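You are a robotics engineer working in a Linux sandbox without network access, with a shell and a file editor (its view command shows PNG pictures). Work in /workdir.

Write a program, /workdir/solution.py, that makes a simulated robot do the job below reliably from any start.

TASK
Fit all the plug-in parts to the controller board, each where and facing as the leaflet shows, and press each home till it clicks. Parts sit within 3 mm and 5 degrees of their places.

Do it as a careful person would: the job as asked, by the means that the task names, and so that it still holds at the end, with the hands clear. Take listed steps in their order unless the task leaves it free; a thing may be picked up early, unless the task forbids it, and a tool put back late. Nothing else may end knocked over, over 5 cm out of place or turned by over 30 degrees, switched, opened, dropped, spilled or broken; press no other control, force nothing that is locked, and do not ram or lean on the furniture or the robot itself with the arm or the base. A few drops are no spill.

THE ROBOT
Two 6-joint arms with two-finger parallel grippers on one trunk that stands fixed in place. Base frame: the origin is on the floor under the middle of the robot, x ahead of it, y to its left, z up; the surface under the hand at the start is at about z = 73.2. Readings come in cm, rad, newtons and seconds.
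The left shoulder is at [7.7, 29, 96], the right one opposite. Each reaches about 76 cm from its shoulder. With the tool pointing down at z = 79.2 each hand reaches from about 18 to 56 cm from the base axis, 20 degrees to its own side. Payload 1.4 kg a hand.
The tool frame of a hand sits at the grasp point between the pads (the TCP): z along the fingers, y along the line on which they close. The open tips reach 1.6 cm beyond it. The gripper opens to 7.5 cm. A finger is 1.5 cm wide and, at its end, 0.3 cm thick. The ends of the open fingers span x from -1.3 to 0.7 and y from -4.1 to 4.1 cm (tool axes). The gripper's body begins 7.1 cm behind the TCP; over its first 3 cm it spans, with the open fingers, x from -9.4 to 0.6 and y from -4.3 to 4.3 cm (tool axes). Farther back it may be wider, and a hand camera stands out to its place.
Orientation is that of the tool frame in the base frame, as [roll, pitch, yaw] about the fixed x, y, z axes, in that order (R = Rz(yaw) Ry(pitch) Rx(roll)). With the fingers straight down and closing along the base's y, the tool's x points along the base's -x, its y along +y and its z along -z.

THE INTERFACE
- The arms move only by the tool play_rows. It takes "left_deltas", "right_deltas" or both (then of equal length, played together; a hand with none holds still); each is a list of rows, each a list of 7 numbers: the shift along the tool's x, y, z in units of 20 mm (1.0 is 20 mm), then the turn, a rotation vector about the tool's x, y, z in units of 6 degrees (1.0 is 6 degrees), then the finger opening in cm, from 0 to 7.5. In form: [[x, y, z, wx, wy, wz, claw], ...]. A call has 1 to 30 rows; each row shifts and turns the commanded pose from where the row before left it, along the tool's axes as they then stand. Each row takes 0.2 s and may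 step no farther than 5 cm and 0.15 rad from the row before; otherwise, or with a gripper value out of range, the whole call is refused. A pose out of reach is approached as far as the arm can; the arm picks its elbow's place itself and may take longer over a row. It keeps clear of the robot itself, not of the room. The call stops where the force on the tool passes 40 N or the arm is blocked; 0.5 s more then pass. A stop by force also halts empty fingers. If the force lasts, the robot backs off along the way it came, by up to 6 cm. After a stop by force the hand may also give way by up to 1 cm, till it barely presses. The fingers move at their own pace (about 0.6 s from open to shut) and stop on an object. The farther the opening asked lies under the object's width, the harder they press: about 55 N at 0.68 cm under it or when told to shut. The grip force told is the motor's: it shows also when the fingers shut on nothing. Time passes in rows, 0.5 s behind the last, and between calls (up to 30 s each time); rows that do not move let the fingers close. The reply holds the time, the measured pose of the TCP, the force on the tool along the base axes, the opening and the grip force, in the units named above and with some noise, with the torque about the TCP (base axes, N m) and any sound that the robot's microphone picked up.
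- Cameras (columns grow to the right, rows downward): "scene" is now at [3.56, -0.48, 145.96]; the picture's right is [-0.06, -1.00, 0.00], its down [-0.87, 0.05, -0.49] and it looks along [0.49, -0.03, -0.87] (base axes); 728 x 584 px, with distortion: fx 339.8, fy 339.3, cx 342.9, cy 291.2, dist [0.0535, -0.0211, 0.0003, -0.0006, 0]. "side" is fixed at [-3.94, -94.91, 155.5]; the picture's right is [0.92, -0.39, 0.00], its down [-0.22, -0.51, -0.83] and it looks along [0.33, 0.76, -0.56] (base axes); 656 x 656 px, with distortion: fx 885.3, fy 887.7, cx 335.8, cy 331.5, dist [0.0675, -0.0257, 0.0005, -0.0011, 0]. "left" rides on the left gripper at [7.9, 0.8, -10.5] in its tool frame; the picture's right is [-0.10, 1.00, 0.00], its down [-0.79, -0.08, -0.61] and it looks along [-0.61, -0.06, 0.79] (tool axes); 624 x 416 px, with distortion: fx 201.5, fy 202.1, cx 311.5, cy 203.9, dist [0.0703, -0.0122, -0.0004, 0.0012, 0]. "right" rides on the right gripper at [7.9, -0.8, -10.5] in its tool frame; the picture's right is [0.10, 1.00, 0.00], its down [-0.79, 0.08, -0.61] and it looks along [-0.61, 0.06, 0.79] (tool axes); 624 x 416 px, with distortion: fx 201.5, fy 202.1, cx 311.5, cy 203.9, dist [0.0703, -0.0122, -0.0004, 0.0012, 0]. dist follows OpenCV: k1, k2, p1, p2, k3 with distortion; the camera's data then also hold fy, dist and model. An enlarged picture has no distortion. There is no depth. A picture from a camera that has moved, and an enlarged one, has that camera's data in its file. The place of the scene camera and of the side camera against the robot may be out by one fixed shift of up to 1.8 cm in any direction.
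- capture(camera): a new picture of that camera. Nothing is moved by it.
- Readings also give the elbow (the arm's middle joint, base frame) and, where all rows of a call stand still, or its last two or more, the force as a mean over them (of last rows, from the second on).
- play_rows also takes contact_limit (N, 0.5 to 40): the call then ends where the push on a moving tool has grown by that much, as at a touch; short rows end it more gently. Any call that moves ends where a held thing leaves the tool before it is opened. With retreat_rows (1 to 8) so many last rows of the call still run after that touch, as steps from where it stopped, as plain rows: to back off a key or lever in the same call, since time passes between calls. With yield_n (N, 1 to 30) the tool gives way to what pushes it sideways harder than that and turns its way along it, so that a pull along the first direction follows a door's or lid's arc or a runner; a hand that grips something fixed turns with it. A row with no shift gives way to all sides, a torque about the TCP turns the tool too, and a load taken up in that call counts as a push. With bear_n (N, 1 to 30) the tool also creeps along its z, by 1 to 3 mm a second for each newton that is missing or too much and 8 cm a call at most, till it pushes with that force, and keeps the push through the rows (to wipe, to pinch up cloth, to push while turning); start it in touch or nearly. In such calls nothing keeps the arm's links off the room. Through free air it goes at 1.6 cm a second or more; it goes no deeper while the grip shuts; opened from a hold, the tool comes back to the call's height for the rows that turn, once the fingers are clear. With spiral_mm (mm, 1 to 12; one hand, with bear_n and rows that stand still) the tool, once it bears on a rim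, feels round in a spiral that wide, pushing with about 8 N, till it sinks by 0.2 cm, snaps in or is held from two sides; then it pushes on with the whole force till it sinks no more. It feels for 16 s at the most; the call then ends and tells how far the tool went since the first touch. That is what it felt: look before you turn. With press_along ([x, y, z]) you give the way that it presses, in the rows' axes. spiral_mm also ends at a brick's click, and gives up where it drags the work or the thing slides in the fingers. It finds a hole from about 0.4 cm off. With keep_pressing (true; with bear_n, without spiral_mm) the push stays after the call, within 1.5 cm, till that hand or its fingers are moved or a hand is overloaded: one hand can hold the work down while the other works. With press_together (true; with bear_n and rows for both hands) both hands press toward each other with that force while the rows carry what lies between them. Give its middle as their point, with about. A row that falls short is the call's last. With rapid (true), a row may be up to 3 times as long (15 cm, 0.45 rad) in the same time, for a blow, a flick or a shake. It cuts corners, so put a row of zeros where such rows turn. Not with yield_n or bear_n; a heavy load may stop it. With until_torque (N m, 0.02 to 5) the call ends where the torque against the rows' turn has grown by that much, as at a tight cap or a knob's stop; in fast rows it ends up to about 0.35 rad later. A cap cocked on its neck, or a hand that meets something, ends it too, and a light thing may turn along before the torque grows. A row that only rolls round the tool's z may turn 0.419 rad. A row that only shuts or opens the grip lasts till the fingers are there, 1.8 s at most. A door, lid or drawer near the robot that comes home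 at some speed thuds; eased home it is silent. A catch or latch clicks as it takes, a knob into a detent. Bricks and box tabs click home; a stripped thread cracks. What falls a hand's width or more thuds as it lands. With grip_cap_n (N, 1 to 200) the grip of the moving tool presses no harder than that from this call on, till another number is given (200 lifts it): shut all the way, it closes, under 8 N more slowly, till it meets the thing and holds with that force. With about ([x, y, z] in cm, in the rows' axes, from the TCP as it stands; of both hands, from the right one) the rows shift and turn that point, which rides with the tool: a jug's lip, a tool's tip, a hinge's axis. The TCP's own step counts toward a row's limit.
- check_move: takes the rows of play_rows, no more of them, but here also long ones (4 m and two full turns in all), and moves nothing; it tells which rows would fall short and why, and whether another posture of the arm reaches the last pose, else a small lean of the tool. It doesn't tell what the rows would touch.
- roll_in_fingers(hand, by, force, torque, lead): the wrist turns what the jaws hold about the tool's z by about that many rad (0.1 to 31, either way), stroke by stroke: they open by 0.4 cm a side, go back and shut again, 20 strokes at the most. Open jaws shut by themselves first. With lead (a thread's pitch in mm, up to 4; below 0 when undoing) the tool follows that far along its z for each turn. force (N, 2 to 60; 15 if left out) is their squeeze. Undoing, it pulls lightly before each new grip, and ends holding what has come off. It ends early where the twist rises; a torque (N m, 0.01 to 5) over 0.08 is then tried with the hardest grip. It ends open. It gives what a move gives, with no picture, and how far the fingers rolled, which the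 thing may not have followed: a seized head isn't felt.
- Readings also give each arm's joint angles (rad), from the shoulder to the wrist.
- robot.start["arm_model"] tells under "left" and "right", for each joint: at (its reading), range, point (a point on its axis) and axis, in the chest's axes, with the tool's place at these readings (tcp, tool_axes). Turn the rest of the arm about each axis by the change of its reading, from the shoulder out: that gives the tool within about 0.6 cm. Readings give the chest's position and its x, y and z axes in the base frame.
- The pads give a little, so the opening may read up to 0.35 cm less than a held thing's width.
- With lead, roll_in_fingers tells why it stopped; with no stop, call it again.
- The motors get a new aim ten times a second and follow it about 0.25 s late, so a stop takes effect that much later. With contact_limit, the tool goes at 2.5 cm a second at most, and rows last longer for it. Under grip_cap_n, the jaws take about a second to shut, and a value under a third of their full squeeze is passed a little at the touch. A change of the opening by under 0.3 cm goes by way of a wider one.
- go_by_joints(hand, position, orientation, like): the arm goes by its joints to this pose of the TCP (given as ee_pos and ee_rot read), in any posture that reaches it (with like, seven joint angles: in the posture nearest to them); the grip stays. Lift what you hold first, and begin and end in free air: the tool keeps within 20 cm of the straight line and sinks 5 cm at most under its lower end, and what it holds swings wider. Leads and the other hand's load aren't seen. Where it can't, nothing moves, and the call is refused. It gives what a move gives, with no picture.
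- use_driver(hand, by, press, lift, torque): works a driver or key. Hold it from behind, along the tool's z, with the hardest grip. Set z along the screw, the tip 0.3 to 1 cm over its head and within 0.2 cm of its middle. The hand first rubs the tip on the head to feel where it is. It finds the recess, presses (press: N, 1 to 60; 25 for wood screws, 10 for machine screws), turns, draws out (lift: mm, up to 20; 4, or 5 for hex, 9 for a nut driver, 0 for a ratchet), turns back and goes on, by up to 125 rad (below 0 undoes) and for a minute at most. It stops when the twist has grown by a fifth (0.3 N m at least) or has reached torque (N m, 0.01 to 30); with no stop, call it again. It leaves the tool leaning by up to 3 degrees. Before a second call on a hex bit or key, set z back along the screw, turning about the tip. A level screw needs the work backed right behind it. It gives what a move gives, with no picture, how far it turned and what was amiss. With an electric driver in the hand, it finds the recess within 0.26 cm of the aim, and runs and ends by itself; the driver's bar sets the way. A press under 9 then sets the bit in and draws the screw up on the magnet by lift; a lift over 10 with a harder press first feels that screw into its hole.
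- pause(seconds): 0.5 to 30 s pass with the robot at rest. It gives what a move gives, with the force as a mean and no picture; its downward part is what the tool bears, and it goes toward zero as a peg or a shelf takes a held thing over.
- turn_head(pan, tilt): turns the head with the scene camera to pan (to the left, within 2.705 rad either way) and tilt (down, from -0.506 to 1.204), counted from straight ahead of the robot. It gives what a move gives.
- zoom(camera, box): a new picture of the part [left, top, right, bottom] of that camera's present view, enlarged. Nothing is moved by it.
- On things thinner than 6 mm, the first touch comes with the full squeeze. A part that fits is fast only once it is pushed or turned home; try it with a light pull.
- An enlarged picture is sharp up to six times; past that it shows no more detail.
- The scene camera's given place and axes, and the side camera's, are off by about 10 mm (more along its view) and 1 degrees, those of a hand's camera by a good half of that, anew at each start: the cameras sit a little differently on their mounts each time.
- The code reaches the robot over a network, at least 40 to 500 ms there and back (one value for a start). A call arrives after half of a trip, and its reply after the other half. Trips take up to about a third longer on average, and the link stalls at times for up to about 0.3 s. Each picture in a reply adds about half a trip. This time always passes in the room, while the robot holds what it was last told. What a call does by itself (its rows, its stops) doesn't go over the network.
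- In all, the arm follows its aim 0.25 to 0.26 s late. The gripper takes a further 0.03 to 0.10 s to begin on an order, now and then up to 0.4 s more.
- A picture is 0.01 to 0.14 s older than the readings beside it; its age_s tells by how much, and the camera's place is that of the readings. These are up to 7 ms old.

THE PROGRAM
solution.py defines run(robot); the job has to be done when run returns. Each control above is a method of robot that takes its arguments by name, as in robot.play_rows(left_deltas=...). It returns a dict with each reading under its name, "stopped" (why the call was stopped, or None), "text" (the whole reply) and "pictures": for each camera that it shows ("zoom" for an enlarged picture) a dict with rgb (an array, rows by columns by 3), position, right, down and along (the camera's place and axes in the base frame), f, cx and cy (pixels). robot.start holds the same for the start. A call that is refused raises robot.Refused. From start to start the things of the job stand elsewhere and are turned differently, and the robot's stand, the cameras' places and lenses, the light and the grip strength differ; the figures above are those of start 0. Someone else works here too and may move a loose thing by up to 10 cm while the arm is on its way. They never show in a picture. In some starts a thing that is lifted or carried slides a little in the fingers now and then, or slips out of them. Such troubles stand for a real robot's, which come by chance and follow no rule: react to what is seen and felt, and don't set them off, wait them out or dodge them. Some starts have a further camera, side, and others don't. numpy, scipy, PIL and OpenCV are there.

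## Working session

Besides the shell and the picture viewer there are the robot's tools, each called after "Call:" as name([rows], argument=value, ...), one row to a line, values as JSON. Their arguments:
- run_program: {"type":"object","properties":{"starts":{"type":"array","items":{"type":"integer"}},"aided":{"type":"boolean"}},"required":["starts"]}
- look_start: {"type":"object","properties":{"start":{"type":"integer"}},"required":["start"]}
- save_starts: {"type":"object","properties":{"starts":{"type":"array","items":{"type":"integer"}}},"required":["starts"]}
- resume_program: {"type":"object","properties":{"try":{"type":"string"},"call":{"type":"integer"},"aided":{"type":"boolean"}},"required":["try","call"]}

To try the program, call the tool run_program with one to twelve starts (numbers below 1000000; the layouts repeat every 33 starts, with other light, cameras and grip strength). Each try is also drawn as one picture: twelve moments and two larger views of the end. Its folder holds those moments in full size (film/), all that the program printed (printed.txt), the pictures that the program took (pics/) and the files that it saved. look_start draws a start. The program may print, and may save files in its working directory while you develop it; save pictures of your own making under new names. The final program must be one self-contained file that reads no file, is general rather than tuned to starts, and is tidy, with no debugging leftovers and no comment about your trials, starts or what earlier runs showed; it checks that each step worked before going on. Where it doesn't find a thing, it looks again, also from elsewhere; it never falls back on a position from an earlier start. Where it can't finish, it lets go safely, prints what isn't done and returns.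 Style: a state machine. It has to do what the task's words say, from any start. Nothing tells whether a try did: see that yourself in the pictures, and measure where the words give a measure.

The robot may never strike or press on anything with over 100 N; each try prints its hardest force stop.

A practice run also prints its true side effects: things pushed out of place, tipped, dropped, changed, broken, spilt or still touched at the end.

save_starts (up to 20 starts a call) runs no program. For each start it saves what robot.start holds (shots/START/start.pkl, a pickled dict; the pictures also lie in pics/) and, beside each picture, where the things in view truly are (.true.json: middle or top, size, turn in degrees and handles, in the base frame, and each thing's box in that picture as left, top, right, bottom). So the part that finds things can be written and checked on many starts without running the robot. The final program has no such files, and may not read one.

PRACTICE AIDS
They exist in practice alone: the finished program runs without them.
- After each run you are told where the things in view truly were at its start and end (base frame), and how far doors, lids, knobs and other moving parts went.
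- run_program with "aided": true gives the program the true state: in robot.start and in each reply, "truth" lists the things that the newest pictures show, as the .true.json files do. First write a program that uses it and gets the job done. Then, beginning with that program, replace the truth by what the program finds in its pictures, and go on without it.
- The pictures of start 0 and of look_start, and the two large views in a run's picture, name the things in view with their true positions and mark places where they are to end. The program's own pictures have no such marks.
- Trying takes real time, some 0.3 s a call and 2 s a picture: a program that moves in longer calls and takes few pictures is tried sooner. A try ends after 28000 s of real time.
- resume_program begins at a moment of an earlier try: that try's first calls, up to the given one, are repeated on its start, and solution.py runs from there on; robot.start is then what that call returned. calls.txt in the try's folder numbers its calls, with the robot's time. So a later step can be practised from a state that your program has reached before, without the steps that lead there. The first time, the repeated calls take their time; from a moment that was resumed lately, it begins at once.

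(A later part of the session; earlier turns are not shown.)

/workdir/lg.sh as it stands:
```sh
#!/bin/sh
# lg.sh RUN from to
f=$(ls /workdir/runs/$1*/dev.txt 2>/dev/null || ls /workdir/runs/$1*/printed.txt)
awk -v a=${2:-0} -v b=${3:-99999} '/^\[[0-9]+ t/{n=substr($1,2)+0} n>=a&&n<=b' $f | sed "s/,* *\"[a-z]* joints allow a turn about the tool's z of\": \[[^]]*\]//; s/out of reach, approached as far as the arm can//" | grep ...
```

Call:
run_program(starts=[133,137,138,139,141,142,143,144,145,147,149,150])

```text
start 133: the program ran to its end; ended at 1504 s after 969 calls; force stops 0; side effects: none; picture: runs/045_start133/film.png
truly, at the start (base frame, cm): stepper driver middle [32.1, 16.9, 74.3], turned 168.0 degrees; stepper driver middle [33.3, 4.9, 74.3], turned 102.0 degrees; stepper driver middle [45.3, -11.2, 75.3], turned 81.0 degrees; stepper driver middle [36.8, -14.2, 74.3], turned -96.0 degrees; processor module middle [38.9, -6.9, 75.0], turned -26.0 degrees; relay middle [61.5, 14.5, 74.0], turned 158.0 degrees; memory card middle [54.8, 23.0, 75.0], turned -90.0 degrees; terminal plug middle [37.6, -43.7, 73.8], turned -180.0 degrees; terminal plug middle [36.7, -31.2, 74.2], turned -39.0 degrees; terminal plug middle [32.3, -10.3, 74.2], turned 24.0 degrees; flat fuse middle [30.5, -23.8, 73.4], turned 38.0 degrees; flat fuse middle [32.3, -17.1, 73.4], turned 53.0 degrees; fan bridge middle [54.1, -31.0, 75.8], turned -90.0 degrees; nozzle pack middle [47.5, 39.5, 74.1], turned -170.0 degrees; scrap tray middle [50.5, -56.0, 74.6], turned -90.0 degrees
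truly, at the end (base frame, cm): stepper driver middle [51.1, -4.5, 76.6], turned -90.0 degrees; stepper driver middle [51.1, -7.5, 76.6], turned -90.0 degrees; stepper driver middle [51.1, -1.5, 76.6], turned -91.0 degrees; stepper driver middle [51.1, -10.5, 76.6], turned -90.0 degrees; processor module middle [47.1, -1.0, 76.3], turned -90.0 degrees; relay middle [47.1, -6.8, 77.1], turned -90.0 degrees; memory card middle [47.1, -11.8, 76.8], turned -90.0 degrees; terminal plug middle [42.7, 0.6, 76.5], turned -89.0 degrees; terminal plug middle [42.8, -2.6, 76.6], turned -90.0 degrees; terminal plug middle [42.8, -5.5, 76.5], turned -91.0 degrees; flat fuse middle [42.9, -9.0, 76.4], turned 90.0 degrees; flat fuse middle [42.9, -12.4, 76.4], turned 90.0 degrees; fan bridge middle [51.1, -6.0, 77.6], turned 90.0 degrees; teal spares box right lid wing middle [36.8, 59.5, 73.3], turned to 0.0 degrees (shut 90.0, open 0.0); teal spares box right back ear middle [35.7, 69.2, 73.3], turned to 0.0 degrees (shut 90.0, open 0.0); teal spares box lid flap middle [47.0, 51.0, 73.3], turned to 0.0 degrees (shut 90.0, open 0.0)
truly, parts that move: teal spares box right lid wing turns from 90 (shut) to 0 (open) degrees: 0 at the start, 0 to 0 on the way, 0 at the end; teal spares box lid flap turns from 90 (shut) to 0 (open) degrees: 0 at the start, 0 to 0 on the way, 0 at the end; teal spares box left lid wing turns from 90 (shut) to 0 (open) degrees: 0 at the start, 0 to 0 on the way, 0 at the end; teal spares box lid turns from 90 (shut) to 0 (open) degrees: -0 at the start, -0 to -0 on the way, -0 at the end; teal spares box right back ear turns from 90 (shut) to 0 (open) degrees: 0 at the start, 0 to 0 on the way, 0 at the end
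real 1547 cpu 246 sim 1504 calls 969 mem 466 fitted 13 ["60:fingers don't get round blue driver", "186:purple driver isn't where it was", "336:card isn't home", "350:card isn't where it was", "364:card isn't where it was", "380:card isn't where it was", "394:card isn't where it was", '422:fingers missed card', '448:fingers missed card', "503:card isn't where it was"]

start 137: the program ran to its end; ended at 1120 s after 771 calls; force stops 0; side effects: none; picture: runs/045_start137/film.png
truly, at the start (base frame, cm): stepper driver middle [34.6, 2.1, 75.3], turned -91.0 degrees; stepper driver middle [49.8, -10.5, 74.3], turned 44.0 degrees; stepper driver middle [26.0, -6.2, 74.3], turned 37.0 degrees; stepper driver middle [34.9, -10.9, 75.1], turned -37.0 degrees; processor module middle [44.7, 12.6, 74.1], turned 13.0 degrees; relay middle [50.0, 3.0, 74.9], turned -114.0 degrees; memory card middle [44.8, 28.0, 75.0], turned -90.0 degrees; terminal plug middle [22.6, 4.3, 74.2], turned -160.0 degrees; terminal plug middle [21.8, -31.1, 74.2], turned 152.0 degrees; terminal plug middle [25.6, -16.5, 74.2], turned -18.0 degrees; flat fuse middle [52.0, -30.7, 73.4], turned -35.0 degrees; flat fuse middle [19.5, -19.4, 73.4], turned -28.0 degrees; fan bridge middle [44.1, -26.0, 75.8], turned -90.0 degrees; controller board leaflet middle [66.7, 2.4, 86.5], turned -80.0 degrees; nozzle pack middle [37.5, 44.5, 74.1], turned -170.0 degrees; scrap tray middle [40.5, -51.0, 74.6], turned -90.0 degrees
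truly, at the end (base frame, cm): stepper driver middle [41.1, 3.5, 76.6], turned -91.0 degrees; stepper driver middle [41.1, 0.5, 76.6], turned -90.0 degrees; stepper driver middle [41.1, -2.5, 76.6], turned -90.0 degrees; stepper driver middle [41.1, -5.5, 76.6], turned -90.0 degrees; processor module middle [37.1, 4.0, 76.4], turned -90.0 degrees; relay middle [37.1, -1.8, 77.1], turned -90.0 degrees; memory card middle [37.1, -6.8, 76.8], turned -90.0 degrees; terminal plug middle [32.8, 5.6, 76.5], turned -90.0 degrees; terminal plug middle [32.8, 2.4, 76.5], turned -91.0 degrees; terminal plug middle [32.8, -0.5, 76.5], turned -90.0 degrees; flat fuse middle [32.9, -4.0, 76.4], turned -90.0 degrees; flat fuse middle [32.9, -7.4, 76.4], turned 90.0 degrees; fan bridge middle [41.1, -1.0, 77.6], turned -90.0 degrees; scrap tray middle [40.5, -51.0, 74.6], turned -90.0 degrees; nozzle pack middle [37.5, 44.5, 74.1], turned -170.0 degrees; teal spares box right lid wing middle [26.8, 64.5, 73.3], turned to 0.0 degrees (shut 90.0, open 0.0)
truly, parts that move: teal spares box lid flap turns from 90 (shut) to 0 (open) degrees: 0 at the start, 0 to 0 on the way, 0 at the end; teal spares box lid turns from 90 (shut) to 0 (open) degrees: -0 at the start, -0 to -0 on the way, -0 at the end; teal spares box right lid wing turns from 90 (shut) to 0 (open) degrees: 0 at the start, 0 to 0 on the way, 0 at the end
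real 1037 cpu 114 sim 1120 calls 771 mem 341 fitted 13 []

start 138: the program ran to its end; ended at 1210 s after 718 calls; force stops 0; side effects: none; picture: runs/045_start138/film.png
truly, at the start (base frame, cm): stepper driver middle [32.0, 28.2, 74.3], turned 0.0 degrees; stepper driver middle [36.3, 3.0, 75.4], turned 59.0 degrees; stepper driver middle [30.7, -11.4, 74.3], turned -107.0 degrees; stepper driver middle [57.4, -8.5, 74.3], turned -8.0 degrees; processor module middle [53.5, -3.0, 74.1], turned -163.0 degrees; relay middle [23.9, 22.6, 74.9], turned -13.0 degrees; memory card middle [49.8, 23.0, 75.0], turned -90.0 degrees; terminal plug middle [60.2, -36.5, 74.2], turned 114.0 degrees; terminal plug middle [55.0, -17.3, 74.2], turned 14.0 degrees; terminal plug middle [27.7, -35.4, 74.2], turned -6.0 degrees; flat fuse middle [39.9, -41.6, 73.4], turned -94.0 degrees; flat fuse middle [42.6, 3.7, 74.2], turned 2.0 degrees; fan bridge middle [49.1, -31.0, 75.8], turned -90.0 degrees; nozzle pack middle [42.5, 39.5, 74.1], turned -170.0 degrees
truly, at the end (base frame, cm): stepper driver middle [46.1, -7.5, 76.6], turned -90.0 degrees; stepper driver middle [46.1, -4.5, 76.6], turned -90.0 degrees; stepper driver middle [46.1, -1.5, 76.6], turned -91.0 degrees; stepper driver middle [46.1, -10.5, 76.6], turned -90.0 degrees; processor module middle [42.1, -1.0, 76.3], turned -90.0 degrees; relay middle [42.1, -6.8, 77.1], turned -90.0 degrees; memory card middle [42.1, -11.8, 76.8], turned -89.0 degrees; terminal plug middle [37.8, 0.6, 76.5], turned -90.0 degrees; terminal plug middle [37.8, -2.6, 76.5], turned -90.0 degrees; terminal plug middle [37.8, -5.5, 76.5], turned -89.0 degrees; flat fuse middle [37.9, -9.0, 76.4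], turned -90.0 degrees; flat fuse middle [37.9, -12.4, 76.4], turned -90.0 degrees; fan bridge middle [46.1, -6.0, 77.6], turned 90.0 degrees; teal spares box right lid wing middle [31.8, 59.5, 73.3], turned to 0.0 degrees (shut 90.0, open 0.0); teal spares box lid flap middle [42.0, 51.0, 73.3], turned to 0.0 degrees (shut 90.0, open 0.0); nozzle pack middle [42.5, 39.5, 74.1], turned -170.0 degrees
truly, parts that move: teal spares box right lid wing turns from 90 (shut) to 0 (open) degrees: 0 at the start, 0 to 0 on the way, 0 at the end; teal spares box lid flap turns from 90 (shut) to 0 (open) degrees: 0 at the start, 0 to 0 on the way, 0 at the end
real 1066 cpu 114 sim 1210 calls 718 mem 459 fitted 13 ["139:blue driver isn't where it was", "649:bridge isn't in fingers as it should be"]

start 139: the program ran to its end; ended at 1248 s after 772 calls; force stops 0; side effects: none; picture: runs/045_start139/film.png
truly, at the start (base frame, cm): stepper driver middle [40.7, 12.1, 75.3], turned 166.0 degrees; stepper driver middle [31.2, 19.5, 74.3], turned -58.0 degrees; stepper driver middle [38.8, 5.5, 75.3], turned -6.0 degrees; stepper driver middle [27.0, 29.7, 74.3], turned 79.0 degrees; processor module middle [25.3, 35.4, 74.1], turned -50.0 degrees; relay middle [30.0, 8.6, 74.9], turned -70.0 degrees; memory card middle [49.8, 33.0, 75.0], turned -90.0 degrees; terminal plug middle [25.5, -6.5, 74.2], turned 127.0 degrees; terminal plug middle [53.2, -17.2, 74.2], turned -175.0 degrees; terminal plug middle [56.1, -33.7, 74.0], turned 99.0 degrees; flat fuse middle [58.1, -28.0, 73.4], turned 162.0 degrees; flat fuse middle [26.8, -1.4, 73.4], turned 167.0 degrees; fan bridge middle [49.4, -7.2, 75.5], turned 177.0 degrees; nozzle pack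 middle [42.5, 49.5, 74.1], turned -170.0 degrees; controller board leaflet middle [72.0, -0.8, 86.5], turned -77.0 degrees; scrap tray middle [45.5, -46.0, 74.6], turned -90.0 degrees
truly, at the end (base frame, cm): stepper driver middle [46.1, 2.5, 76.6], turned -90.0 degrees; stepper driver middle [46.1, 5.5, 76.6], turned -91.0 degrees; stepper driver middle [46.1, 8.5, 76.6], turned -90.0 degrees; stepper driver middle [46.1, -0.5, 76.6], turned -91.0 degrees; processor module middle [42.1, 9.0, 76.3], turned -90.0 degrees; relay middle [42.1, 3.2, 77.1], turned -90.0 degrees; memory card middle [42.1, -1.8, 76.8], turned -90.0 degrees; terminal plug middle [37.8, 10.6, 76.5], turned -90.0 degrees; terminal plug middle [37.8, 7.4, 76.5], turned -90.0 degrees; terminal plug middle [37.8, 4.5, 76.5], turned -90.0 degrees; flat fuse middle [37.9, 1.0, 76.4], turned -90.0 degrees; flat fuse middle [37.9, -2.4, 76.4], turned -90.0 degrees; fan bridge middle [46.1, 4.0, 77.6], turned 90.0 degrees; nozzle pack middle [42.5, 49.5, 74.1], turned -170.0 degrees; scrap tray middle [45.5, -46.0, 74.6], turned -90.0 degrees; teal spares box right lid wing middle [31.8, 69.5, 73.3], turned to 0.0 degrees (shut 90.0, open 0.0)
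truly, parts that move: teal spares box lid flap turns from 90 (shut) to 0 (open) degrees: 0 at the start, 0 to 0 on the way, 0 at the end; teal spares box right lid wing turns from 90 (shut) to 0 (open) degrees: 0 at the start, 0 to 0 on the way, 0 at the end
real 1103 cpu 118 sim 1248 calls 772 mem 408 fitted 13 ['84:fingers have slipped off blue driver']

start 141: the program ran to its end; ended at 1273 s after 710 calls; force stops 0; side effects: none; picture: runs/045_start141/film.png
truly, at the start (base frame, cm): stepper driver middle [55.1, 24.5, 74.0], turned 31.0 degrees; stepper driver middle [41.2, -19.2, 74.3], turned 155.0 degrees; stepper driver middle [38.8, -15.7, 74.0], turned 166.0 degrees; stepper driver middle [36.7, -7.6, 74.3], turned -63.0 degrees; processor module middle [39.5, 16.5, 74.1], turned -71.0 degrees; relay middle [61.3, -10.1, 74.9], turned 13.0 degrees; memory card middle [59.8, 18.0, 75.0], turned -90.0 degrees; terminal plug middle [44.3, -33.8, 74.2], turned -59.0 degrees; terminal plug middle [35.2, -39.1, 74.2], turned -6.0 degrees; terminal plug middle [35.6, -44.1, 74.2], turned -166.0 degrees; flat fuse middle [39.7, -28.3, 73.4], turned 72.0 degrees; flat fuse middle [40.4, -3.2, 73.4], turned -82.0 degrees; fan bridge middle [59.1, -36.0, 75.8], turned -90.0 degrees
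truly, at the end (base frame, cm): stepper driver middle [56.1, -6.5, 76.6], turned -90.0 degrees; stepper driver middle [56.1, -9.5, 76.6], turned -90.0 degrees; stepper driver middle [56.1, -12.5, 76.6], turned -90.0 degrees; stepper driver middle [56.1, -15.5, 76.6], turned -89.0 degrees; processor module middle [52.1, -6.0, 76.3], turned -90.0 degrees; relay middle [52.1, -11.8, 77.1], turned -90.0 degrees; memory card middle [52.1, -16.8, 76.8], turned -90.0 degrees; terminal plug middle [47.8, -4.4, 76.6], turned -90.0 degrees; terminal plug middle [47.8, -7.6, 76.6], turned -90.0 degrees; terminal plug middle [47.7, -10.5, 76.5], turned -90.0 degrees; flat fuse middle [47.9, -14.0, 76.4], turned 90.0 degrees; flat fuse middle [47.9, -17.4, 76.4], turned 90.0 degrees; fan bridge middle [56.1, -11.0, 77.6], turned -90.0 degrees; teal spares box right lid wing middle [41.8, 54.5, 73.3], turned to 0.0 degrees (shut 90.0, open 0.0); teal spares box right back ear middle [40.7, 64.2, 73.3], turned to 0.0 degrees (shut 90.0, open 0.0); teal spares box lid flap middle [52.0, 46.0, 73.3], turned to 0.0 degrees (shut 90.0, open 0.0)
truly, parts that move: teal spares box right lid wing turns from 90 (shut) to 0 (open) degrees: 0 at the start, 0 to 0 on the way, 0 at the end; teal spares box right back ear turns from 90 (shut) to 0 (open) degrees: 0 at the start, 0 to 0 on the way, 0 at the end; teal spares box lid flap turns from 90 (shut) to 0 (open) degrees: 0 at the start, 0 to 0 on the way, 0 at the end; teal spares box lid turns from 90 (shut) to 0 (open) degrees: -0 at the start, -0 to -0 on the way, -0 at the end
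real 1149 cpu 144 sim 1273 calls 710 mem 450 fitted 13 ["77:blue driver isn't where it was", '95:fingers missed blue driver', "558:red fuse doesn't click"]

start 142: the program ran to its end; ended at 1403 s after 800 calls; force stops 0; side effects: none; picture: runs/045_start142/film.png
truly, at the start (base frame, cm): stepper driver middle [21.6, 23.8, 74.3], turned -166.0 degrees; stepper driver middle [50.5, 29.9, 74.3], turned -111.0 degrees; stepper driver middle [48.8, -6.9, 74.3], turned 118.0 degrees; stepper driver middle [35.5, -16.3, 75.1], turned 142.0 degrees; processor module middle [24.2, 11.9, 74.1], turned 67.0 degrees; relay middle [57.9, 18.6, 74.9], turned 12.0 degrees; memory card middle [44.8, 23.0, 75.0], turned -90.0 degrees; terminal plug middle [29.4, -45.9, 74.3], turned 103.0 degrees; terminal plug middle [50.3, -19.3, 74.2], turned 40.0 degrees; terminal plug middle [34.6, -43.0, 74.2], turned -111.0 degrees; flat fuse middle [51.7, -11.2, 73.4], turned -92.0 degrees; flat fuse middle [29.4, -26.8, 73.4], turned -125.0 degrees; fan bridge middle [22.4, -15.9, 75.2], turned -69.0 degrees; controller board leaflet middle [65.2, -6.4, 86.5], turned -86.0 degrees; scrap tray middle [40.5, -56.0, 74.6], turned -90.0 degrees; nozzle pack middle [37.5, 39.5, 74.1], turned -170.0 degrees
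truly, at the end (base frame, cm): stepper driver middle [41.1, -7.5, 76.6], turned -90.0 degrees; stepper driver middle [41.1, -4.5, 76.6], turned -90.0 degrees; stepper driver middle [41.1, -1.5, 76.6], turned -90.0 degrees; stepper driver middle [41.1, -10.5, 76.6], turned -91.0 degrees; processor module middle [37.1, -1.0, 76.3], turned -90.0 degrees; relay middle [37.1, -6.8, 77.1], turned -91.0 degrees; memory card middle [37.1, -11.8, 76.8], turned -90.0 degrees; terminal plug middle [32.8, 0.6, 76.5], turned -90.0 degrees; terminal plug middle [32.8, -2.6, 76.5], turned -91.0 degrees; terminal plug middle [32.8, -5.5, 76.5], turned -90.0 degrees; flat fuse middle [32.9, -9.0, 76.4], turned 90.0 degrees; flat fuse middle [32.9, -12.4, 76.4], turned -90.0 degrees; fan bridge middle [41.1, -6.0, 77.6], turned 90.0 degrees; teal spares box right lid wing middle [26.8, 59.5, 73.3], turned to 0.0 degrees (shut 90.0, open 0.0); teal spares box lid flap middle [37.0, 51.0, 73.3], turned to 0.0 degrees (shut 90.0, open 0.0); nozzle pack middle [37.5, 39.5, 74.1], turned -170.0 degrees
truly, parts that move: teal spares box right lid wing turns from 90 (shut) to 0 (open) degrees: 0 at the start, 0 to 0 on the way, 0 at the end; teal spares box lid flap turns from 90 (shut) to 0 (open) degrees: 0 at the start, 0 to 0 on the way, 0 at the end; teal spares box left lid wing turns from 90 (shut) to 0 (open) degrees: 0 at the start, 0 to 0 on the way, 0 at the end
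real 1199 cpu 125 sim 1403 calls 800 mem 412 fitted 13 ["679:green fuse doesn't click"]

start 143: the program ran to its end; ended at 2208 s after 1232 calls; force stops 0; side effects: none; picture: runs/045_start143/film.png
truly, at the start (base frame, cm): stepper driver middle [43.4, 13.7, 74.0], turned -42.0 degrees; stepper driver middle [58.2, 8.0, 74.3], turned -47.0 degrees; stepper driver middle [38.6, 13.1, 74.3], turned 83.0 degrees; stepper driver middle [57.2, -13.1, 74.3], turned 11.0 degrees; processor module middle [32.9, 34.8, 74.1], turned 101.0 degrees; relay middle [59.7, -0.6, 74.9], turned -176.0 degrees; memory card middle [54.8, 28.0, 75.0], turned -90.0 degrees; terminal plug middle [58.6, -24.6, 74.2], turned 131.0 degrees; terminal plug middle [35.2, 4.2, 74.2], turned -93.0 degrees; terminal plug middle [34.6, -13.9, 74.2], turned 177.0 degrees; flat fuse middle [58.3, -7.4, 73.4], turned -69.0 degrees; flat fuse middle [35.8, -34.1, 74.1], turned -1.0 degrees; fan bridge middle [47.4, 0.3, 76.0], turned 180.0 degrees; nozzle pack middle [47.5, 44.5, 74.1], turned -170.0 degrees
truly, at the end (base frame, cm): stepper driver middle [51.1, -2.5, 76.6], turned -90.0 degrees; stepper driver middle [51.1, 0.5, 76.6], turned -90.0 degrees; stepper driver middle [51.1, 3.5, 76.6], turned -90.0 degrees; stepper driver middle [51.1, -5.5, 76.6], turned -90.0 degrees; processor module middle [47.1, 4.0, 76.3], turned -90.0 degrees; relay middle [47.1, -1.8, 77.1], turned -89.0 degrees; memory card middle [47.1, -6.8, 76.8], turned -90.0 degrees; terminal plug middle [42.8, 5.6, 76.5], turned -90.0 degrees; terminal plug middle [42.8, 2.4, 76.5], turned -90.0 degrees; terminal plug middle [42.8, -0.5, 76.5], turned -90.0 degrees; flat fuse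 middle [42.9, -4.1, 76.4], turned 90.0 degrees; flat fuse middle [42.9, -7.4, 76.4], turned -90.0 degrees; fan bridge middle [51.1, -1.0, 77.5], turned 90.0 degrees; teal spares box right lid wing middle [36.8, 64.5, 73.3], turned to 0.0 degrees (shut 90.0, open 0.0); nozzle pack middle [47.5, 44.5, 74.1], turned -170.0 degrees; teal spares box lid flap middle [47.0, 56.0, 73.3], turned to 0.0 degrees (shut 90.0, open 0.0)
truly, parts that move: teal spares box right lid wing turns from 90 (shut) to 0 (open) degrees: 0 at the start, 0 to 0 on the way, 0 at the end; teal spares box lid flap turns from 90 (shut) to 0 (open) degrees: 0 at the start, 0 to 0 on the way, 0 at the end
real 2148 cpu 526 sim 2208 calls 1232 mem 480 fitted 13 ["81:green plug isn't where it was", '137:fingers missed green plug', "200:fingers don't get down beside green plug", '331:no steady view of purple driver', "525:green plug isn't where it was", "539:green plug isn't where it was", "553:green plug isn't where it was", "611:green plug isn't where it was", "625:green plug isn't where it was", "641:green plug isn't where it was", "661:green plug isn't where it was", '688:fingers missed green pl

start 144: the program ran to its end; ended at 909 s after 577 calls; force stops 0; side effects: none; picture: runs/045_start144/film.png
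truly, at the start (base frame, cm): stepper driver middle [42.5, 2.2, 75.3], turned -140.0 degrees; stepper driver middle [29.7, 18.6, 74.3], turned -172.0 degrees; stepper driver middle [29.4, -16.1, 74.3], turned 176.0 degrees; stepper driver middle [42.2, 31.7, 73.9], turned -90.0 degrees; processor module middle [31.2, -7.4, 74.1], turned 63.0 degrees; relay middle [56.6, -4.8, 74.9], turned -13.0 degrees; memory card middle [49.8, 23.0, 75.0], turned -90.0 degrees; terminal plug middle [57.7, -10.8, 74.2], turned -89.0 degrees; terminal plug middle [57.4, -15.6, 74.2], turned 90.0 degrees; terminal plug middle [28.1, -26.6, 74.2], turned -101.0 degrees; flat fuse middle [28.7, -8.8, 73.4], turned -86.0 degrees; flat fuse middle [52.2, -16.1, 73.4], turned -61.0 degrees; fan bridge middle [49.1, -31.0, 75.8], turned -90.0 degrees; nozzle pack middle [42.5, 39.5, 74.1], turned -170.0 degrees; controller board leaflet middle [72.2, -4.9, 86.5], turned -95.0 degrees; scrap tray middle [45.5, -56.0, 74.6], turned -90.0 degrees
truly, at the end (base frame, cm): stepper driver middle [46.1, -1.5, 76.6], turned -91.0 degrees; stepper driver middle [46.1, -4.5, 76.6], turned -90.0 degrees; stepper driver middle [46.1, -7.5, 76.6], turned -91.0 degrees; stepper driver middle [46.1, -10.5, 76.6], turned -90.0 degrees; processor module middle [42.1, -1.0, 76.3], turned -90.0 degrees; relay middle [42.1, -6.8, 77.1], turned -90.0 degrees; memory card middle [42.1, -11.8, 76.8], turned -90.0 degrees; terminal plug middle [37.8, 0.6, 76.5], turned -90.0 degrees; terminal plug middle [37.8, -2.6, 76.5], turned -91.0 degrees; terminal plug middle [37.7, -5.5, 76.5], turned -91.0 degrees; flat fuse middle [37.9, -9.0, 76.4], turned -90.0 degrees; flat fuse middle [37.9, -12.4, 76.4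], turned -90.0 degrees; fan bridge middle [46.1, -6.0, 77.6], turned 90.0 degrees; teal spares box right lid wing middle [31.8, 59.5, 73.3], turned to 0.0 degrees (shut 90.0, open 0.0); teal spares box lid flap middle [42.0, 51.0, 73.3], turned to 0.0 degrees (shut 90.0, open 0.0); nozzle pack middle [42.5, 39.5, 74.1], turned -170.0 degrees
truly, parts that move: teal spares box right lid wing turns from 90 (shut) to 0 (open) degrees: 0 at the start, 0 to 0 on the way, 0 at the end; teal spares box lid flap turns from 90 (shut) to 0 (open) degrees: 0 at the start, 0 to 0 on the way, 0 at the end; teal spares box lid turns from 90 (shut) to 0 (open) degrees: -0 at the start, -0 to -0 on the way, -0 at the end
real 834 cpu 93 sim 909 calls 577 mem 337 fitted 13 []

start 145: the program ran to its end; ended at 1662 s after 923 calls; force stops 0; side effects: none; picture: runs/045_start145/film.png
truly, at the start (base frame, cm): stepper driver middle [49.5, 35.2, 74.3], turned -36.0 degrees; stepper driver middle [62.3, 21.9, 74.3], turned -37.0 degrees; stepper driver middle [58.2, 21.4, 74.3], turned 62.0 degrees; stepper driver middle [53.3, -9.0, 74.3], turned -63.0 degrees; processor module middle [39.7, 9.5, 74.6], turned 175.0 degrees; relay middle [58.6, 36.7, 74.7], turned -47.0 degrees; memory card middle [49.8, 28.0, 75.0], turned -90.0 degrees; terminal plug middle [25.0, -7.2, 74.2], turned -174.0 degrees; terminal plug middle [53.5, 4.8, 74.2], turned -125.0 degrees; terminal plug middle [39.2, -12.6, 74.2], turned 4.0 degrees; flat fuse middle [54.1, -14.4, 73.4], turned -170.0 degrees; flat fuse middle [31.4, -14.7, 73.4], turned 125.0 degrees; fan bridge middle [40.3, -41.1, 75.2], turned 167.0 degrees; nozzle pack middle [42.5, 44.5, 74.1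], turned -170.0 degrees; controller board leaflet middle [71.7, -7.0, 86.5], turned -79.0 degrees
truly, at the end (base frame, cm): stepper driver middle [46.1, 3.5, 76.6], turned -90.0 degrees; stepper driver middle [46.1, -2.5, 76.6], turned -90.0 degrees; stepper driver middle [46.1, 0.5, 76.6], turned -91.0 degrees; stepper driver middle [46.1, -5.5, 76.6], turned -90.0 degrees; processor module middle [42.1, 4.0, 76.4], turned -90.0 degrees; relay middle [42.1, -1.8, 77.1], turned -90.0 degrees; memory card middle [42.1, -6.8, 76.8], turned -90.0 degrees; terminal plug middle [37.8, 5.6, 76.5], turned -91.0 degrees; terminal plug middle [37.8, 2.4, 76.5], turned -90.0 degrees; terminal plug middle [37.8, -0.5, 76.5], turned -91.0 degrees; flat fuse middle [37.9, -4.0, 76.4], turned -90.0 degrees; flat fuse middle [37.9, -7.4, 76.4], turned 90.0 degrees; fan bridge middle [46.1, -1.0, 77.6], turned 90.0 degrees; nozzle pack middle [42.5, 44.5, 74.1], turned -170.0 degrees; teal spares box right lid wing middle [31.8, 64.5, 73.3], turned to 0.0 degrees (shut 90.0, open 0.0); teal spares box lid flap middle [42.0, 56.0, 73.3], turned to 0.0 degrees (shut 90.0, open 0.0)
truly, parts that move: teal spares box right lid wing turns from 90 (shut) to 0 (open) degrees: 0 at the start, 0 to 0 on the way, 0 at the end; teal spares box lid flap turns from 90 (shut) to 0 (open) degrees: 0 at the start, 0 to 0 on the way, 0 at the end; teal spares box left lid wing turns from 90 (shut) to 0 (open) degrees: 0 at the start, 0 to 0 on the way, 0 at the end
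real 1573 cpu 283 sim 1662 calls 923 mem 495 fitted 13 ["192:blue driver doesn't click", "210:blue driver isn't where it was", "773:bridge isn't where it was", "787:bridge isn't where it was", "838:bridge isn't where it was", "862:fingers don't get round bridge"]

start 147: the program ran to its end; ended at 1341 s after 861 calls; force stops 0; side effects: none; picture: runs/045_start147/film.png
truly, at the start (base frame, cm): stepper driver middle [53.7, 26.8, 74.1], turned 94.0 degrees; stepper driver middle [30.5, -4.1, 74.3], turned -169.0 degrees; stepper driver middle [37.5, -20.4, 75.3], turned 23.0 degrees; stepper driver middle [53.7, -10.4, 74.3], turned 11.0 degrees; processor module middle [51.5, -1.6, 74.4], turned -123.0 degrees; relay middle [30.1, 10.4, 74.9], turned -70.0 degrees; memory card middle [49.8, 18.0, 75.0], turned -90.0 degrees; terminal plug middle [26.5, -38.1, 74.2], turned 88.0 degrees; terminal plug middle [27.9, -15.5, 74.2], turned 104.0 degrees; terminal plug middle [30.3, -9.5, 74.2], turned 92.0 degrees; flat fuse middle [29.9, -31.3, 73.4], turned -129.0 degrees; flat fuse middle [54.5, -23.1, 73.4], turned 89.0 degrees; fan bridge middle [49.1, -36.0, 75.8], turned -90.0 degrees; nozzle pack middle [42.5, 34.5, 74.1], turned -170.0 degrees; controller board leaflet middle [70.0, -15.9, 86.5], turned -84.0 degrees
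truly, at the end (base frame, cm): stepper driver middle [46.1, -12.5, 76.6], turned -90.0 degrees; stepper driver middle [46.1, -9.5, 76.6], turned -89.0 degrees; stepper driver middle [46.1, -6.5, 76.6], turned -90.0 degrees; stepper driver middle [46.1, -15.5, 76.6], turned -90.0 degrees; processor module middle [42.1, -6.0, 76.3], turned -90.0 degrees; relay middle [42.1, -11.8, 77.1], turned -90.0 degrees; memory card middle [42.1, -16.8, 76.8], turned -90.0 degrees; terminal plug middle [37.8, -4.4, 76.5], turned -91.0 degrees; terminal plug middle [37.7, -7.6, 76.5], turned -91.0 degrees; terminal plug middle [37.8, -10.6, 76.5], turned -90.0 degrees; flat fuse middle [37.9, -14.0, 76.4], turned -90.0 degrees; flat fuse middle [37.9, -17.4, 76.4], turned 90.0 degrees; fan bridge middle [46.1, -11.0, 77.5], turned 90.0 degrees; teal spares box right lid wing middle [31.8, 54.5, 73.3], turned to 0.0 degrees (shut 90.0, open 0.0); teal spares box right back ear middle [30.7, 64.2, 73.3], turned to 0.0 degrees (shut 90.0, open 0.0); teal spares box lid flap middle [42.0, 46.0, 73.3], turned to 0.0 degrees (shut 90.0, open 0.0)
truly, parts that move: teal spares box right lid wing turns from 90 (shut) to 0 (open) degrees: 0 at the start, 0 to 0 on the way, 0 at the end; teal spares box right back ear turns from 90 (shut) to 0 (open) degrees: 0 at the start, 0 to 0 on the way, 0 at the end; teal spares box lid flap turns from 90 (shut) to 0 (open) degrees: 0 at the start, 0 to 0 on the way, 0 at the end; teal spares box left lid wing turns from 90 (shut) to 0 (open) degrees: 0 at the start, 0 to 0 on the way, 0 at the end
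real 1381 cpu 224 sim 1341 calls 861 mem 451 fitted 13 ['70:blue driver has slipped', "168:blue driver isn't where it was", "378:card isn't home", "394:card isn't where it was", "408:card isn't where it was", '420:no way to pick up card', '429:no way to pick up card']

start 149: the program ran to its end; ended at 1473 s after 1001 calls; force stops 0; side effects: none; picture: runs/045_start149/film.png
truly, at the start (base frame, cm): stepper driver middle [27.4, 2.6, 74.3], turned 108.0 degrees; stepper driver middle [38.8, 3.5, 74.3], turned -127.0 degrees; stepper driver middle [28.3, -10.8, 74.3], turned -66.0 degrees; stepper driver middle [43.9, -19.3, 75.3], turned 167.0 degrees; processor module middle [59.9, 19.8, 74.1], turned 134.0 degrees; relay middle [32.5, -8.0, 74.0], turned -123.0 degrees; memory card middle [49.8, 18.0, 75.0], turned -90.0 degrees; terminal plug middle [53.5, -21.2, 74.2], turned -10.0 degrees; terminal plug middle [53.4, -10.0, 74.2], turned 41.0 degrees; terminal plug middle [31.5, -32.5, 74.2], turned -130.0 degrees; flat fuse middle [35.4, -48.5, 73.3], turned 4.0 degrees; flat fuse middle [25.9, -41.6, 73.4], turned -171.0 degrees; fan bridge middle [31.3, -23.0, 74.7], turned -20.0 degrees; nozzle pack middle [42.5, 34.5, 74.1], turned -170.0 degrees; teal spares box lid flap middle [42.0, 46.0, 73.3], turned to 0.0 degrees (shut 90.0, open 0.0); teal spares box right lid wing middle [31.8, 54.5, 73.3], turned to 0.0 degrees (shut 90.0, open 0.0)
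truly, at the end (base frame, cm): stepper driver middle [46.1, -12.5, 76.6], turned -90.0 degrees; stepper driver middle [46.1, -9.5, 76.6], turned -90.0 degrees; stepper driver middle [46.1, -6.5, 76.6], turned -90.0 degrees; stepper driver middle [46.1, -15.5, 76.6], turned -90.0 degrees; processor module middle [42.1, -6.0, 76.3], turned -90.0 degrees; relay middle [42.1, -11.8, 77.1], turned -90.0 degrees; memory card middle [42.1, -16.8, 77.0], turned -90.0 degrees; terminal plug middle [37.8, -4.4, 76.5], turned -91.0 degrees; terminal plug middle [37.7, -7.6, 76.5], turned -90.0 degrees; terminal plug middle [37.8, -10.5, 76.5], turned -89.0 degrees; flat fuse middle [37.9, -14.1, 76.4], turned -90.0 degrees; flat fuse middle [37.9, -17.4, 76.4], turned 90.0 degrees; fan bridge middle [46.1, -11.0, 77.6], turned -90.0 degrees; teal spares box right lid wing middle [31.8, 54.5, 73.3], turned to 0.0 degrees (shut 90.0, open 0.0); teal spares box lid flap middle [42.0, 46.0, 73.3], turned to 0.0 degrees (shut 90.0, open 0.0); teal spares box right back ear middle [30.7, 64.2, 73.3], turned to 0.0 degrees (shut 90.0, open 0.0)
truly, parts that move: teal spares box lid flap turns from 90 (shut) to 0 (open) degrees: 0 at the start, 0 to 0 on the way, 0 at the end; teal spares box right lid wing turns from 90 (shut) to 0 (open) degrees: 0 at the start, 0 to 0 on the way, 0 at the end; teal spares box right back ear turns from 90 (shut) to 0 (open) degrees: 0 at the start, 0 to 0 on the way, 0 at the end
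real 1353 cpu 158 sim 1473 calls 1001 mem 464 fitted 13 ["237:relay isn't where it was", '359:card has slipped', "517:card doesn't find its socket", '780:fingers missed red fuse']

start 150: the program ran to its end; ended at 2926 s after 1382 calls; force stops 0; side effects: none; picture: runs/045_start150/film.png
truly, at the start (base frame, cm): stepper driver middle [49.3, -6.4, 74.3], turned 104.0 degrees; stepper driver middle [58.5, 2.6, 74.3], turned 86.0 degrees; stepper driver middle [34.3, -22.3, 75.3], turned -55.0 degrees; stepper driver middle [37.2, 21.4, 74.3], turned 179.0 degrees; processor module middle [21.5, 5.8, 74.1], turned -44.0 degrees; relay middle [48.5, -20.4, 74.9], turned 69.0 degrees; memory card middle [44.8, 13.0, 75.0], turned -90.0 degrees; terminal plug middle [45.0, -31.1, 74.2], turned 168.0 degrees; terminal plug middle [26.0, -50.7, 74.2], turned 85.0 degrees; terminal plug middle [21.2, -18.4, 74.2], turned 115.0 degrees; flat fuse middle [29.0, -15.9, 73.8], turned 36.0 degrees; flat fuse middle [42.7, -29.0, 73.4], turned -93.0 degrees; fan bridge middle [44.1, -41.0, 75.8], turned -90.0 degrees; nozzle pack middle [37.5, 29.5, 74.1], turned -170.0 degrees; controller board leaflet middle [65.2, -25.6, 86.5], turned -98.0 degrees; teal spares box lid flap middle [37.0, 41.0, 73.3], turned to 0.0 degrees (shut 90.0, open 0.0)
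truly, at the end (base frame, cm): stepper driver middle [41.1, -11.5, 76.6], turned -91.0 degrees; stepper driver middle [41.1, -14.5, 76.6], turned -90.0 degrees; stepper driver middle [40.7, -18.5, 76.6], turned -90.0 degrees; stepper driver middle [41.1, -20.5, 76.5], turned -90.0 degrees; processor module middle [37.1, -11.0, 76.4], turned -90.0 degrees; relay middle [37.1, -16.8, 77.1], turned -90.0 degrees; memory card middle [37.1, -21.8, 76.8], turned -90.0 degrees; terminal plug middle [32.9, -9.4, 76.7], turned -90.0 degrees; terminal plug middle [32.8, -12.6, 76.5], turned -91.0 degrees; terminal plug middle [32.7, -15.5, 76.5], turned -91.0 degrees; flat fuse middle [32.9, -19.0, 76.4], turned -90.0 degrees; flat fuse middle [32.9, -22.4, 76.4], turned -90.0 degrees; fan bridge middle [41.1, -16.0, 77.6], turned 90.0 degrees; teal spares box right lid wing middle [26.8, 49.5, 73.3], turned to 0.0 degrees (shut 90.0, open 0.0); teal spares box right back ear middle [25.7, 59.2, 73.3], turned to 0.0 degrees (shut 90.0, open 0.0); teal spares box lid middle [37.0, 49.8, 73.3], turned to -0.0 degrees (shut 90.0, open 0.0)
truly, parts that move: teal spares box lid flap turns from 90 (shut) to 0 (open) degrees: 0 at the start, 0 to 0 on the way, 0 at the end; teal spares box right lid wing turns from 90 (shut) to 0 (open) degrees: 0 at the start, 0 to 0 on the way, 0 at the end; teal spares box lid turns from 90 (shut) to 0 (open) degrees: -0 at the start, -0 to -0 on the way, -0 at the end; teal spares box right back ear turns from 90 (shut) to 0 (open) degrees: 0 at the start, 0 to 0 on the way, 0 at the end
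real 3009 cpu 1001 sim 2926 calls 1382 mem 463 fitted 12 ['101:blue driver has slipped', '653:fingers missed purple driver', "852:card doesn't click", '1054:fingers missed red fuse', '1118:fingers missed red fuse', '1291:green fuse has slipped']
```

```bash
cd /workdir; grep -n "TROUBLE\|Fitted" runs/045_start149/dev.txt | cut -c1-120; ./lg.sh 045_start149 515 640 | grep -v "extra\|reach \|creep\|check" | cut -c1-170 | tail -60
```

```text
92:Fitted the blue driver (X).
140:Fitted the blue driver (Y).
180:Fitted the blue driver (Z).
215:Fitted the purple driver (E).
267:Fitted the processor (CPU).
272:TROUBLE the relay isn't where it was
335:Fitted the relay (HEAT).
365:TROUBLE the card has slipped
478:TROUBLE the card doesn't find its socket
541:Fitted the card (CARD).
609:Fitted the green plug (POWER).
645:Fitted the orange plug (BED).
711:Fitted the grey plug (FAN).
726:TROUBLE the fingers missed the red fuse
802:Fitted the red fuse (10 A).
855:Fitted the green fuse (30 A).
924:Fitted the bridge (posts).
[554 t810 r796] take card
   #555 passed 0.89 [-0.7 -0.3  0.3] [-0.02 -0.1   0.26]
   #560 passed 0.95 [-0.1 -0.2 -0.1] [-0.13 -0.04 -0.03]
   #567 hold 0.87 w2.31 [0.3 1.1 0.5] [-0.03  0.01 -0.06]
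   #568 passed 0.60 [ 2.2 -1.4  0.2] [-0.33 -0.79  0.13]
   #573 passed 0.80 [-3.2  0.6  0. ] [-0.06 -0.04 -0.05]
   #578 shut 2.33 12.2
[578 t833 r814] hand_over card
[582 t843 r820] inspect card
   #583 hold 0.92 w2.33 [-0.3 -1.7 -0.6] [ 0.    0.03 -0.45]
[583 t843 r822] decide card
   next 8.4 r x+0- tip[0.03, 0.01, 1.21] fit
[583 t843 r822] align card
   #587 hold 0.92 w2.30 [ 0.1 -0.2 -0.1] [ 0.03 -0.01 -0.04]
   #587 board 0.75 [-0.2 -0.1 -0.2] [-0.03 -0.05  0.  ]
      off [ 0.08 -0.26  1.57] [-0.1  0.4 -0.2] F [0. 1. 2.] e -0.06 
[587 t852 r830] set_on card
   #593 hold 0.92 w2.30 [-0.1  0.7  0. ] [-0.    0.    0.01]
   #593 board 0.75 [ 0.   0.1 -0.1] [ 0.12 -0.03  0.  ]
      TOUCH 0.82 [ 0.04  0.08 -0.25] [-0.6 -0.1  0. ] F [1. 1. 3.] e 0.00 
[593 t859 r836] press card
   push -14.0 [1. 0. 7.] z 78.73 
   #595 play_rows STOP None HEARD snap
   push -19.0 [ 1.  0. 13.] z 78.22 snap
   push -19.0 [-1. -0. 13.] z 78.21 snap
   push -1.0 [3. 2. 2.] z 78.16 snap
[600 t868 r841] verify card
   #601 board 0.72 [0.1 0.1 0.1] [-0.04 -0.09 -0.  ]
   #601 home 0.95 [ 0.3 -0.3 -0.1] [-0.03  0.    0.03]
Fitted the card (CARD).
[601 t868 r845] approach green plug
   plan 0.9 r x+15- tip[0.0, -0.03, 1.19] fit
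   #603 locate 1.59 [ 2.2 -0.1  0.2] [-0.03  0.06 -0.13]
   plan 0.9 r x+15- tip[0.0, 0.23, 1.19] fit
[603 t873 r849] straddle green plug
[612 t883 r853] grasp green plug
[613 t884 r854] lift green plug
[614 t886 r855] inspect green plug
   #615 hold 0.81 w2.04 [-0.2 -0.8 -0.2] [-0.07 -0.01  0.02]
[615 t886 r857] decide green plug
   next 3.6 r x+15- tip[-0.01, 0.27, 1.03] put [30.  4. 73.]
[615 t886 r860] put_down green plug
[620 t898 r867] approach green plug
   plan 0.8 r y+0- tip[0.11, 0.0, 1.05] fit
   #622 locate 1.69 [ 65.7 -64.2  -0.7] [-1.5  -1.52 -0.17]
   plan 6.9 l x-90- tip[0.0, -0.61, 0.6] pass > y+0- tip[0.11, 0.0, 1.33] gap 0.35 4.0 [31.  0. 85.]
   #625 locate 1.86 [-0.4 -0.3 -0.1] [-0.19 -0.24  0.05]
   plan 5.4 l x-90- tip[0.0, -0.61, 0.6] pass > y+0- tip[0.11, 0.0, 1.33] gap 0.35 4.0 [31.  0. 85.]
[625 t914 r895] straddle green plug
[631 t924 r899] grasp green plug
[632 t925 r900] lift green plug
[633 t927 r901] inspect green plug
   #634 hold 0.78 w2.02 [-0.1  1.3  0.3] [ 0.21  0.   -0.02]
[634 t927 r905] decide green plug
   next 4.2 l x-90- tip[0.01, -0.74, 0.35] pass > y+15- tip[-0.31, 0.0, 1.69] gap 0.68 4.1 [31.  0. 85.]
[634 t927 r905] meet green plug
   #636 hold 0.78 w2.02 [-0.1 -0.3  0.3] [ 0.03  0.   -0.05]
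[638 t936 r911] take green plug
   #639 passed 0.81 [ 0.5 -1.  -0.7] [-0.35 -0.3   0.02]
   #642 passed 0.78 [-0.3  0.   0. ] [ 0.03 -0.03 -0.  ]
```

```bash
cd /workdir && grep -n "TROUBLE\|Fitted\|\] search\|\] approach" runs/045_start150/dev.txt | cut -c1-100 | awk '{printf "%s | ", $0} END {print ""}' | cut -c1-4500
```

```text
28:[31 t58 r148] approach blue driver | 60:[60 t120 r197] approach blue driver | 94:Fitted the blue driver (X). | 96:[90 t155 r231] approach blue driver | 112:TROUBLE the blue driver has slipped | 117:[113 t179 r282] approach blue driver | 133:[128 t222 r305] approach blue driver | 167:Fitted the blue driver (Y). | 169:[158 t265 r336] search blue driver | 173:[198 t383 r507] search blue driver | 177:[237 t519 r690] search blue driver | 181:[276 t662 r956] search blue driver | 185:[315 t804 r1135] search blue driver | 189:[354 t940 r1291] search blue driver | 193:[393 t1070 r1424] search blue driver | 197:[432 t1205 r1558] search blue driver | 201:[471 t1335 r1684] search blue driver | 205:[510 t1476 r1817] search blue driver | 209:[549 t1602 r1934] search blue driver | 213:[588 t1733 r2058] search blue driver | 218:[627 t1871 r2191] approach purple driver | 234:[643 t1918 r2216] approach purple driver | 243:TROUBLE the fingers missed the purple driver | 248:[665 t1944 r2252] approach purple driver | 282:Fitted the purple driver (E). | 284:[695 t2001 r2285] approach processor | 319:Fitted the processor (CPU). | 321:[724 t2039 r2313] approach relay | 356:Fitted the relay (HEAT). | 358:[753 t2076 r2340] approach card | 460:TROUBLE the card doesn't click | 465:[870 t2206 r2453] approach card | 521:Fitted the card (CARD). | 523:[933 t2308 r2519] approach green plug | 557:Fitted the green plug (POWER). | 559:[964 t2344 r2546] approach orange plug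 | 593:Fitted the orange plug (BED). | 595:[990 t2381 r2573] approach grey plug | 629:Fitted the grey plug (FAN). | 631:[1017 t2415 r2599] approach red fuse | 655:TROUBLE the fingers missed the red fuse | 660:[1066 t2472 r2648] approach red fuse | 693:TROUBLE the fingers missed the red fuse | 698:[1130 t2552 r2712] approach red fuse | 767:Fitted the red fuse (10 A). | 769:[1214 t2676 r2802] approach green fuse | 825:TROUBLE the green fuse has slipped | 830:[1307 t2796 r2922] approach green fuse | 878:Fitted the green fuse (30 A). | 880:[1353 t2885 r2984] approach bridge | 915:Fitted the bridge (posts). | 
```

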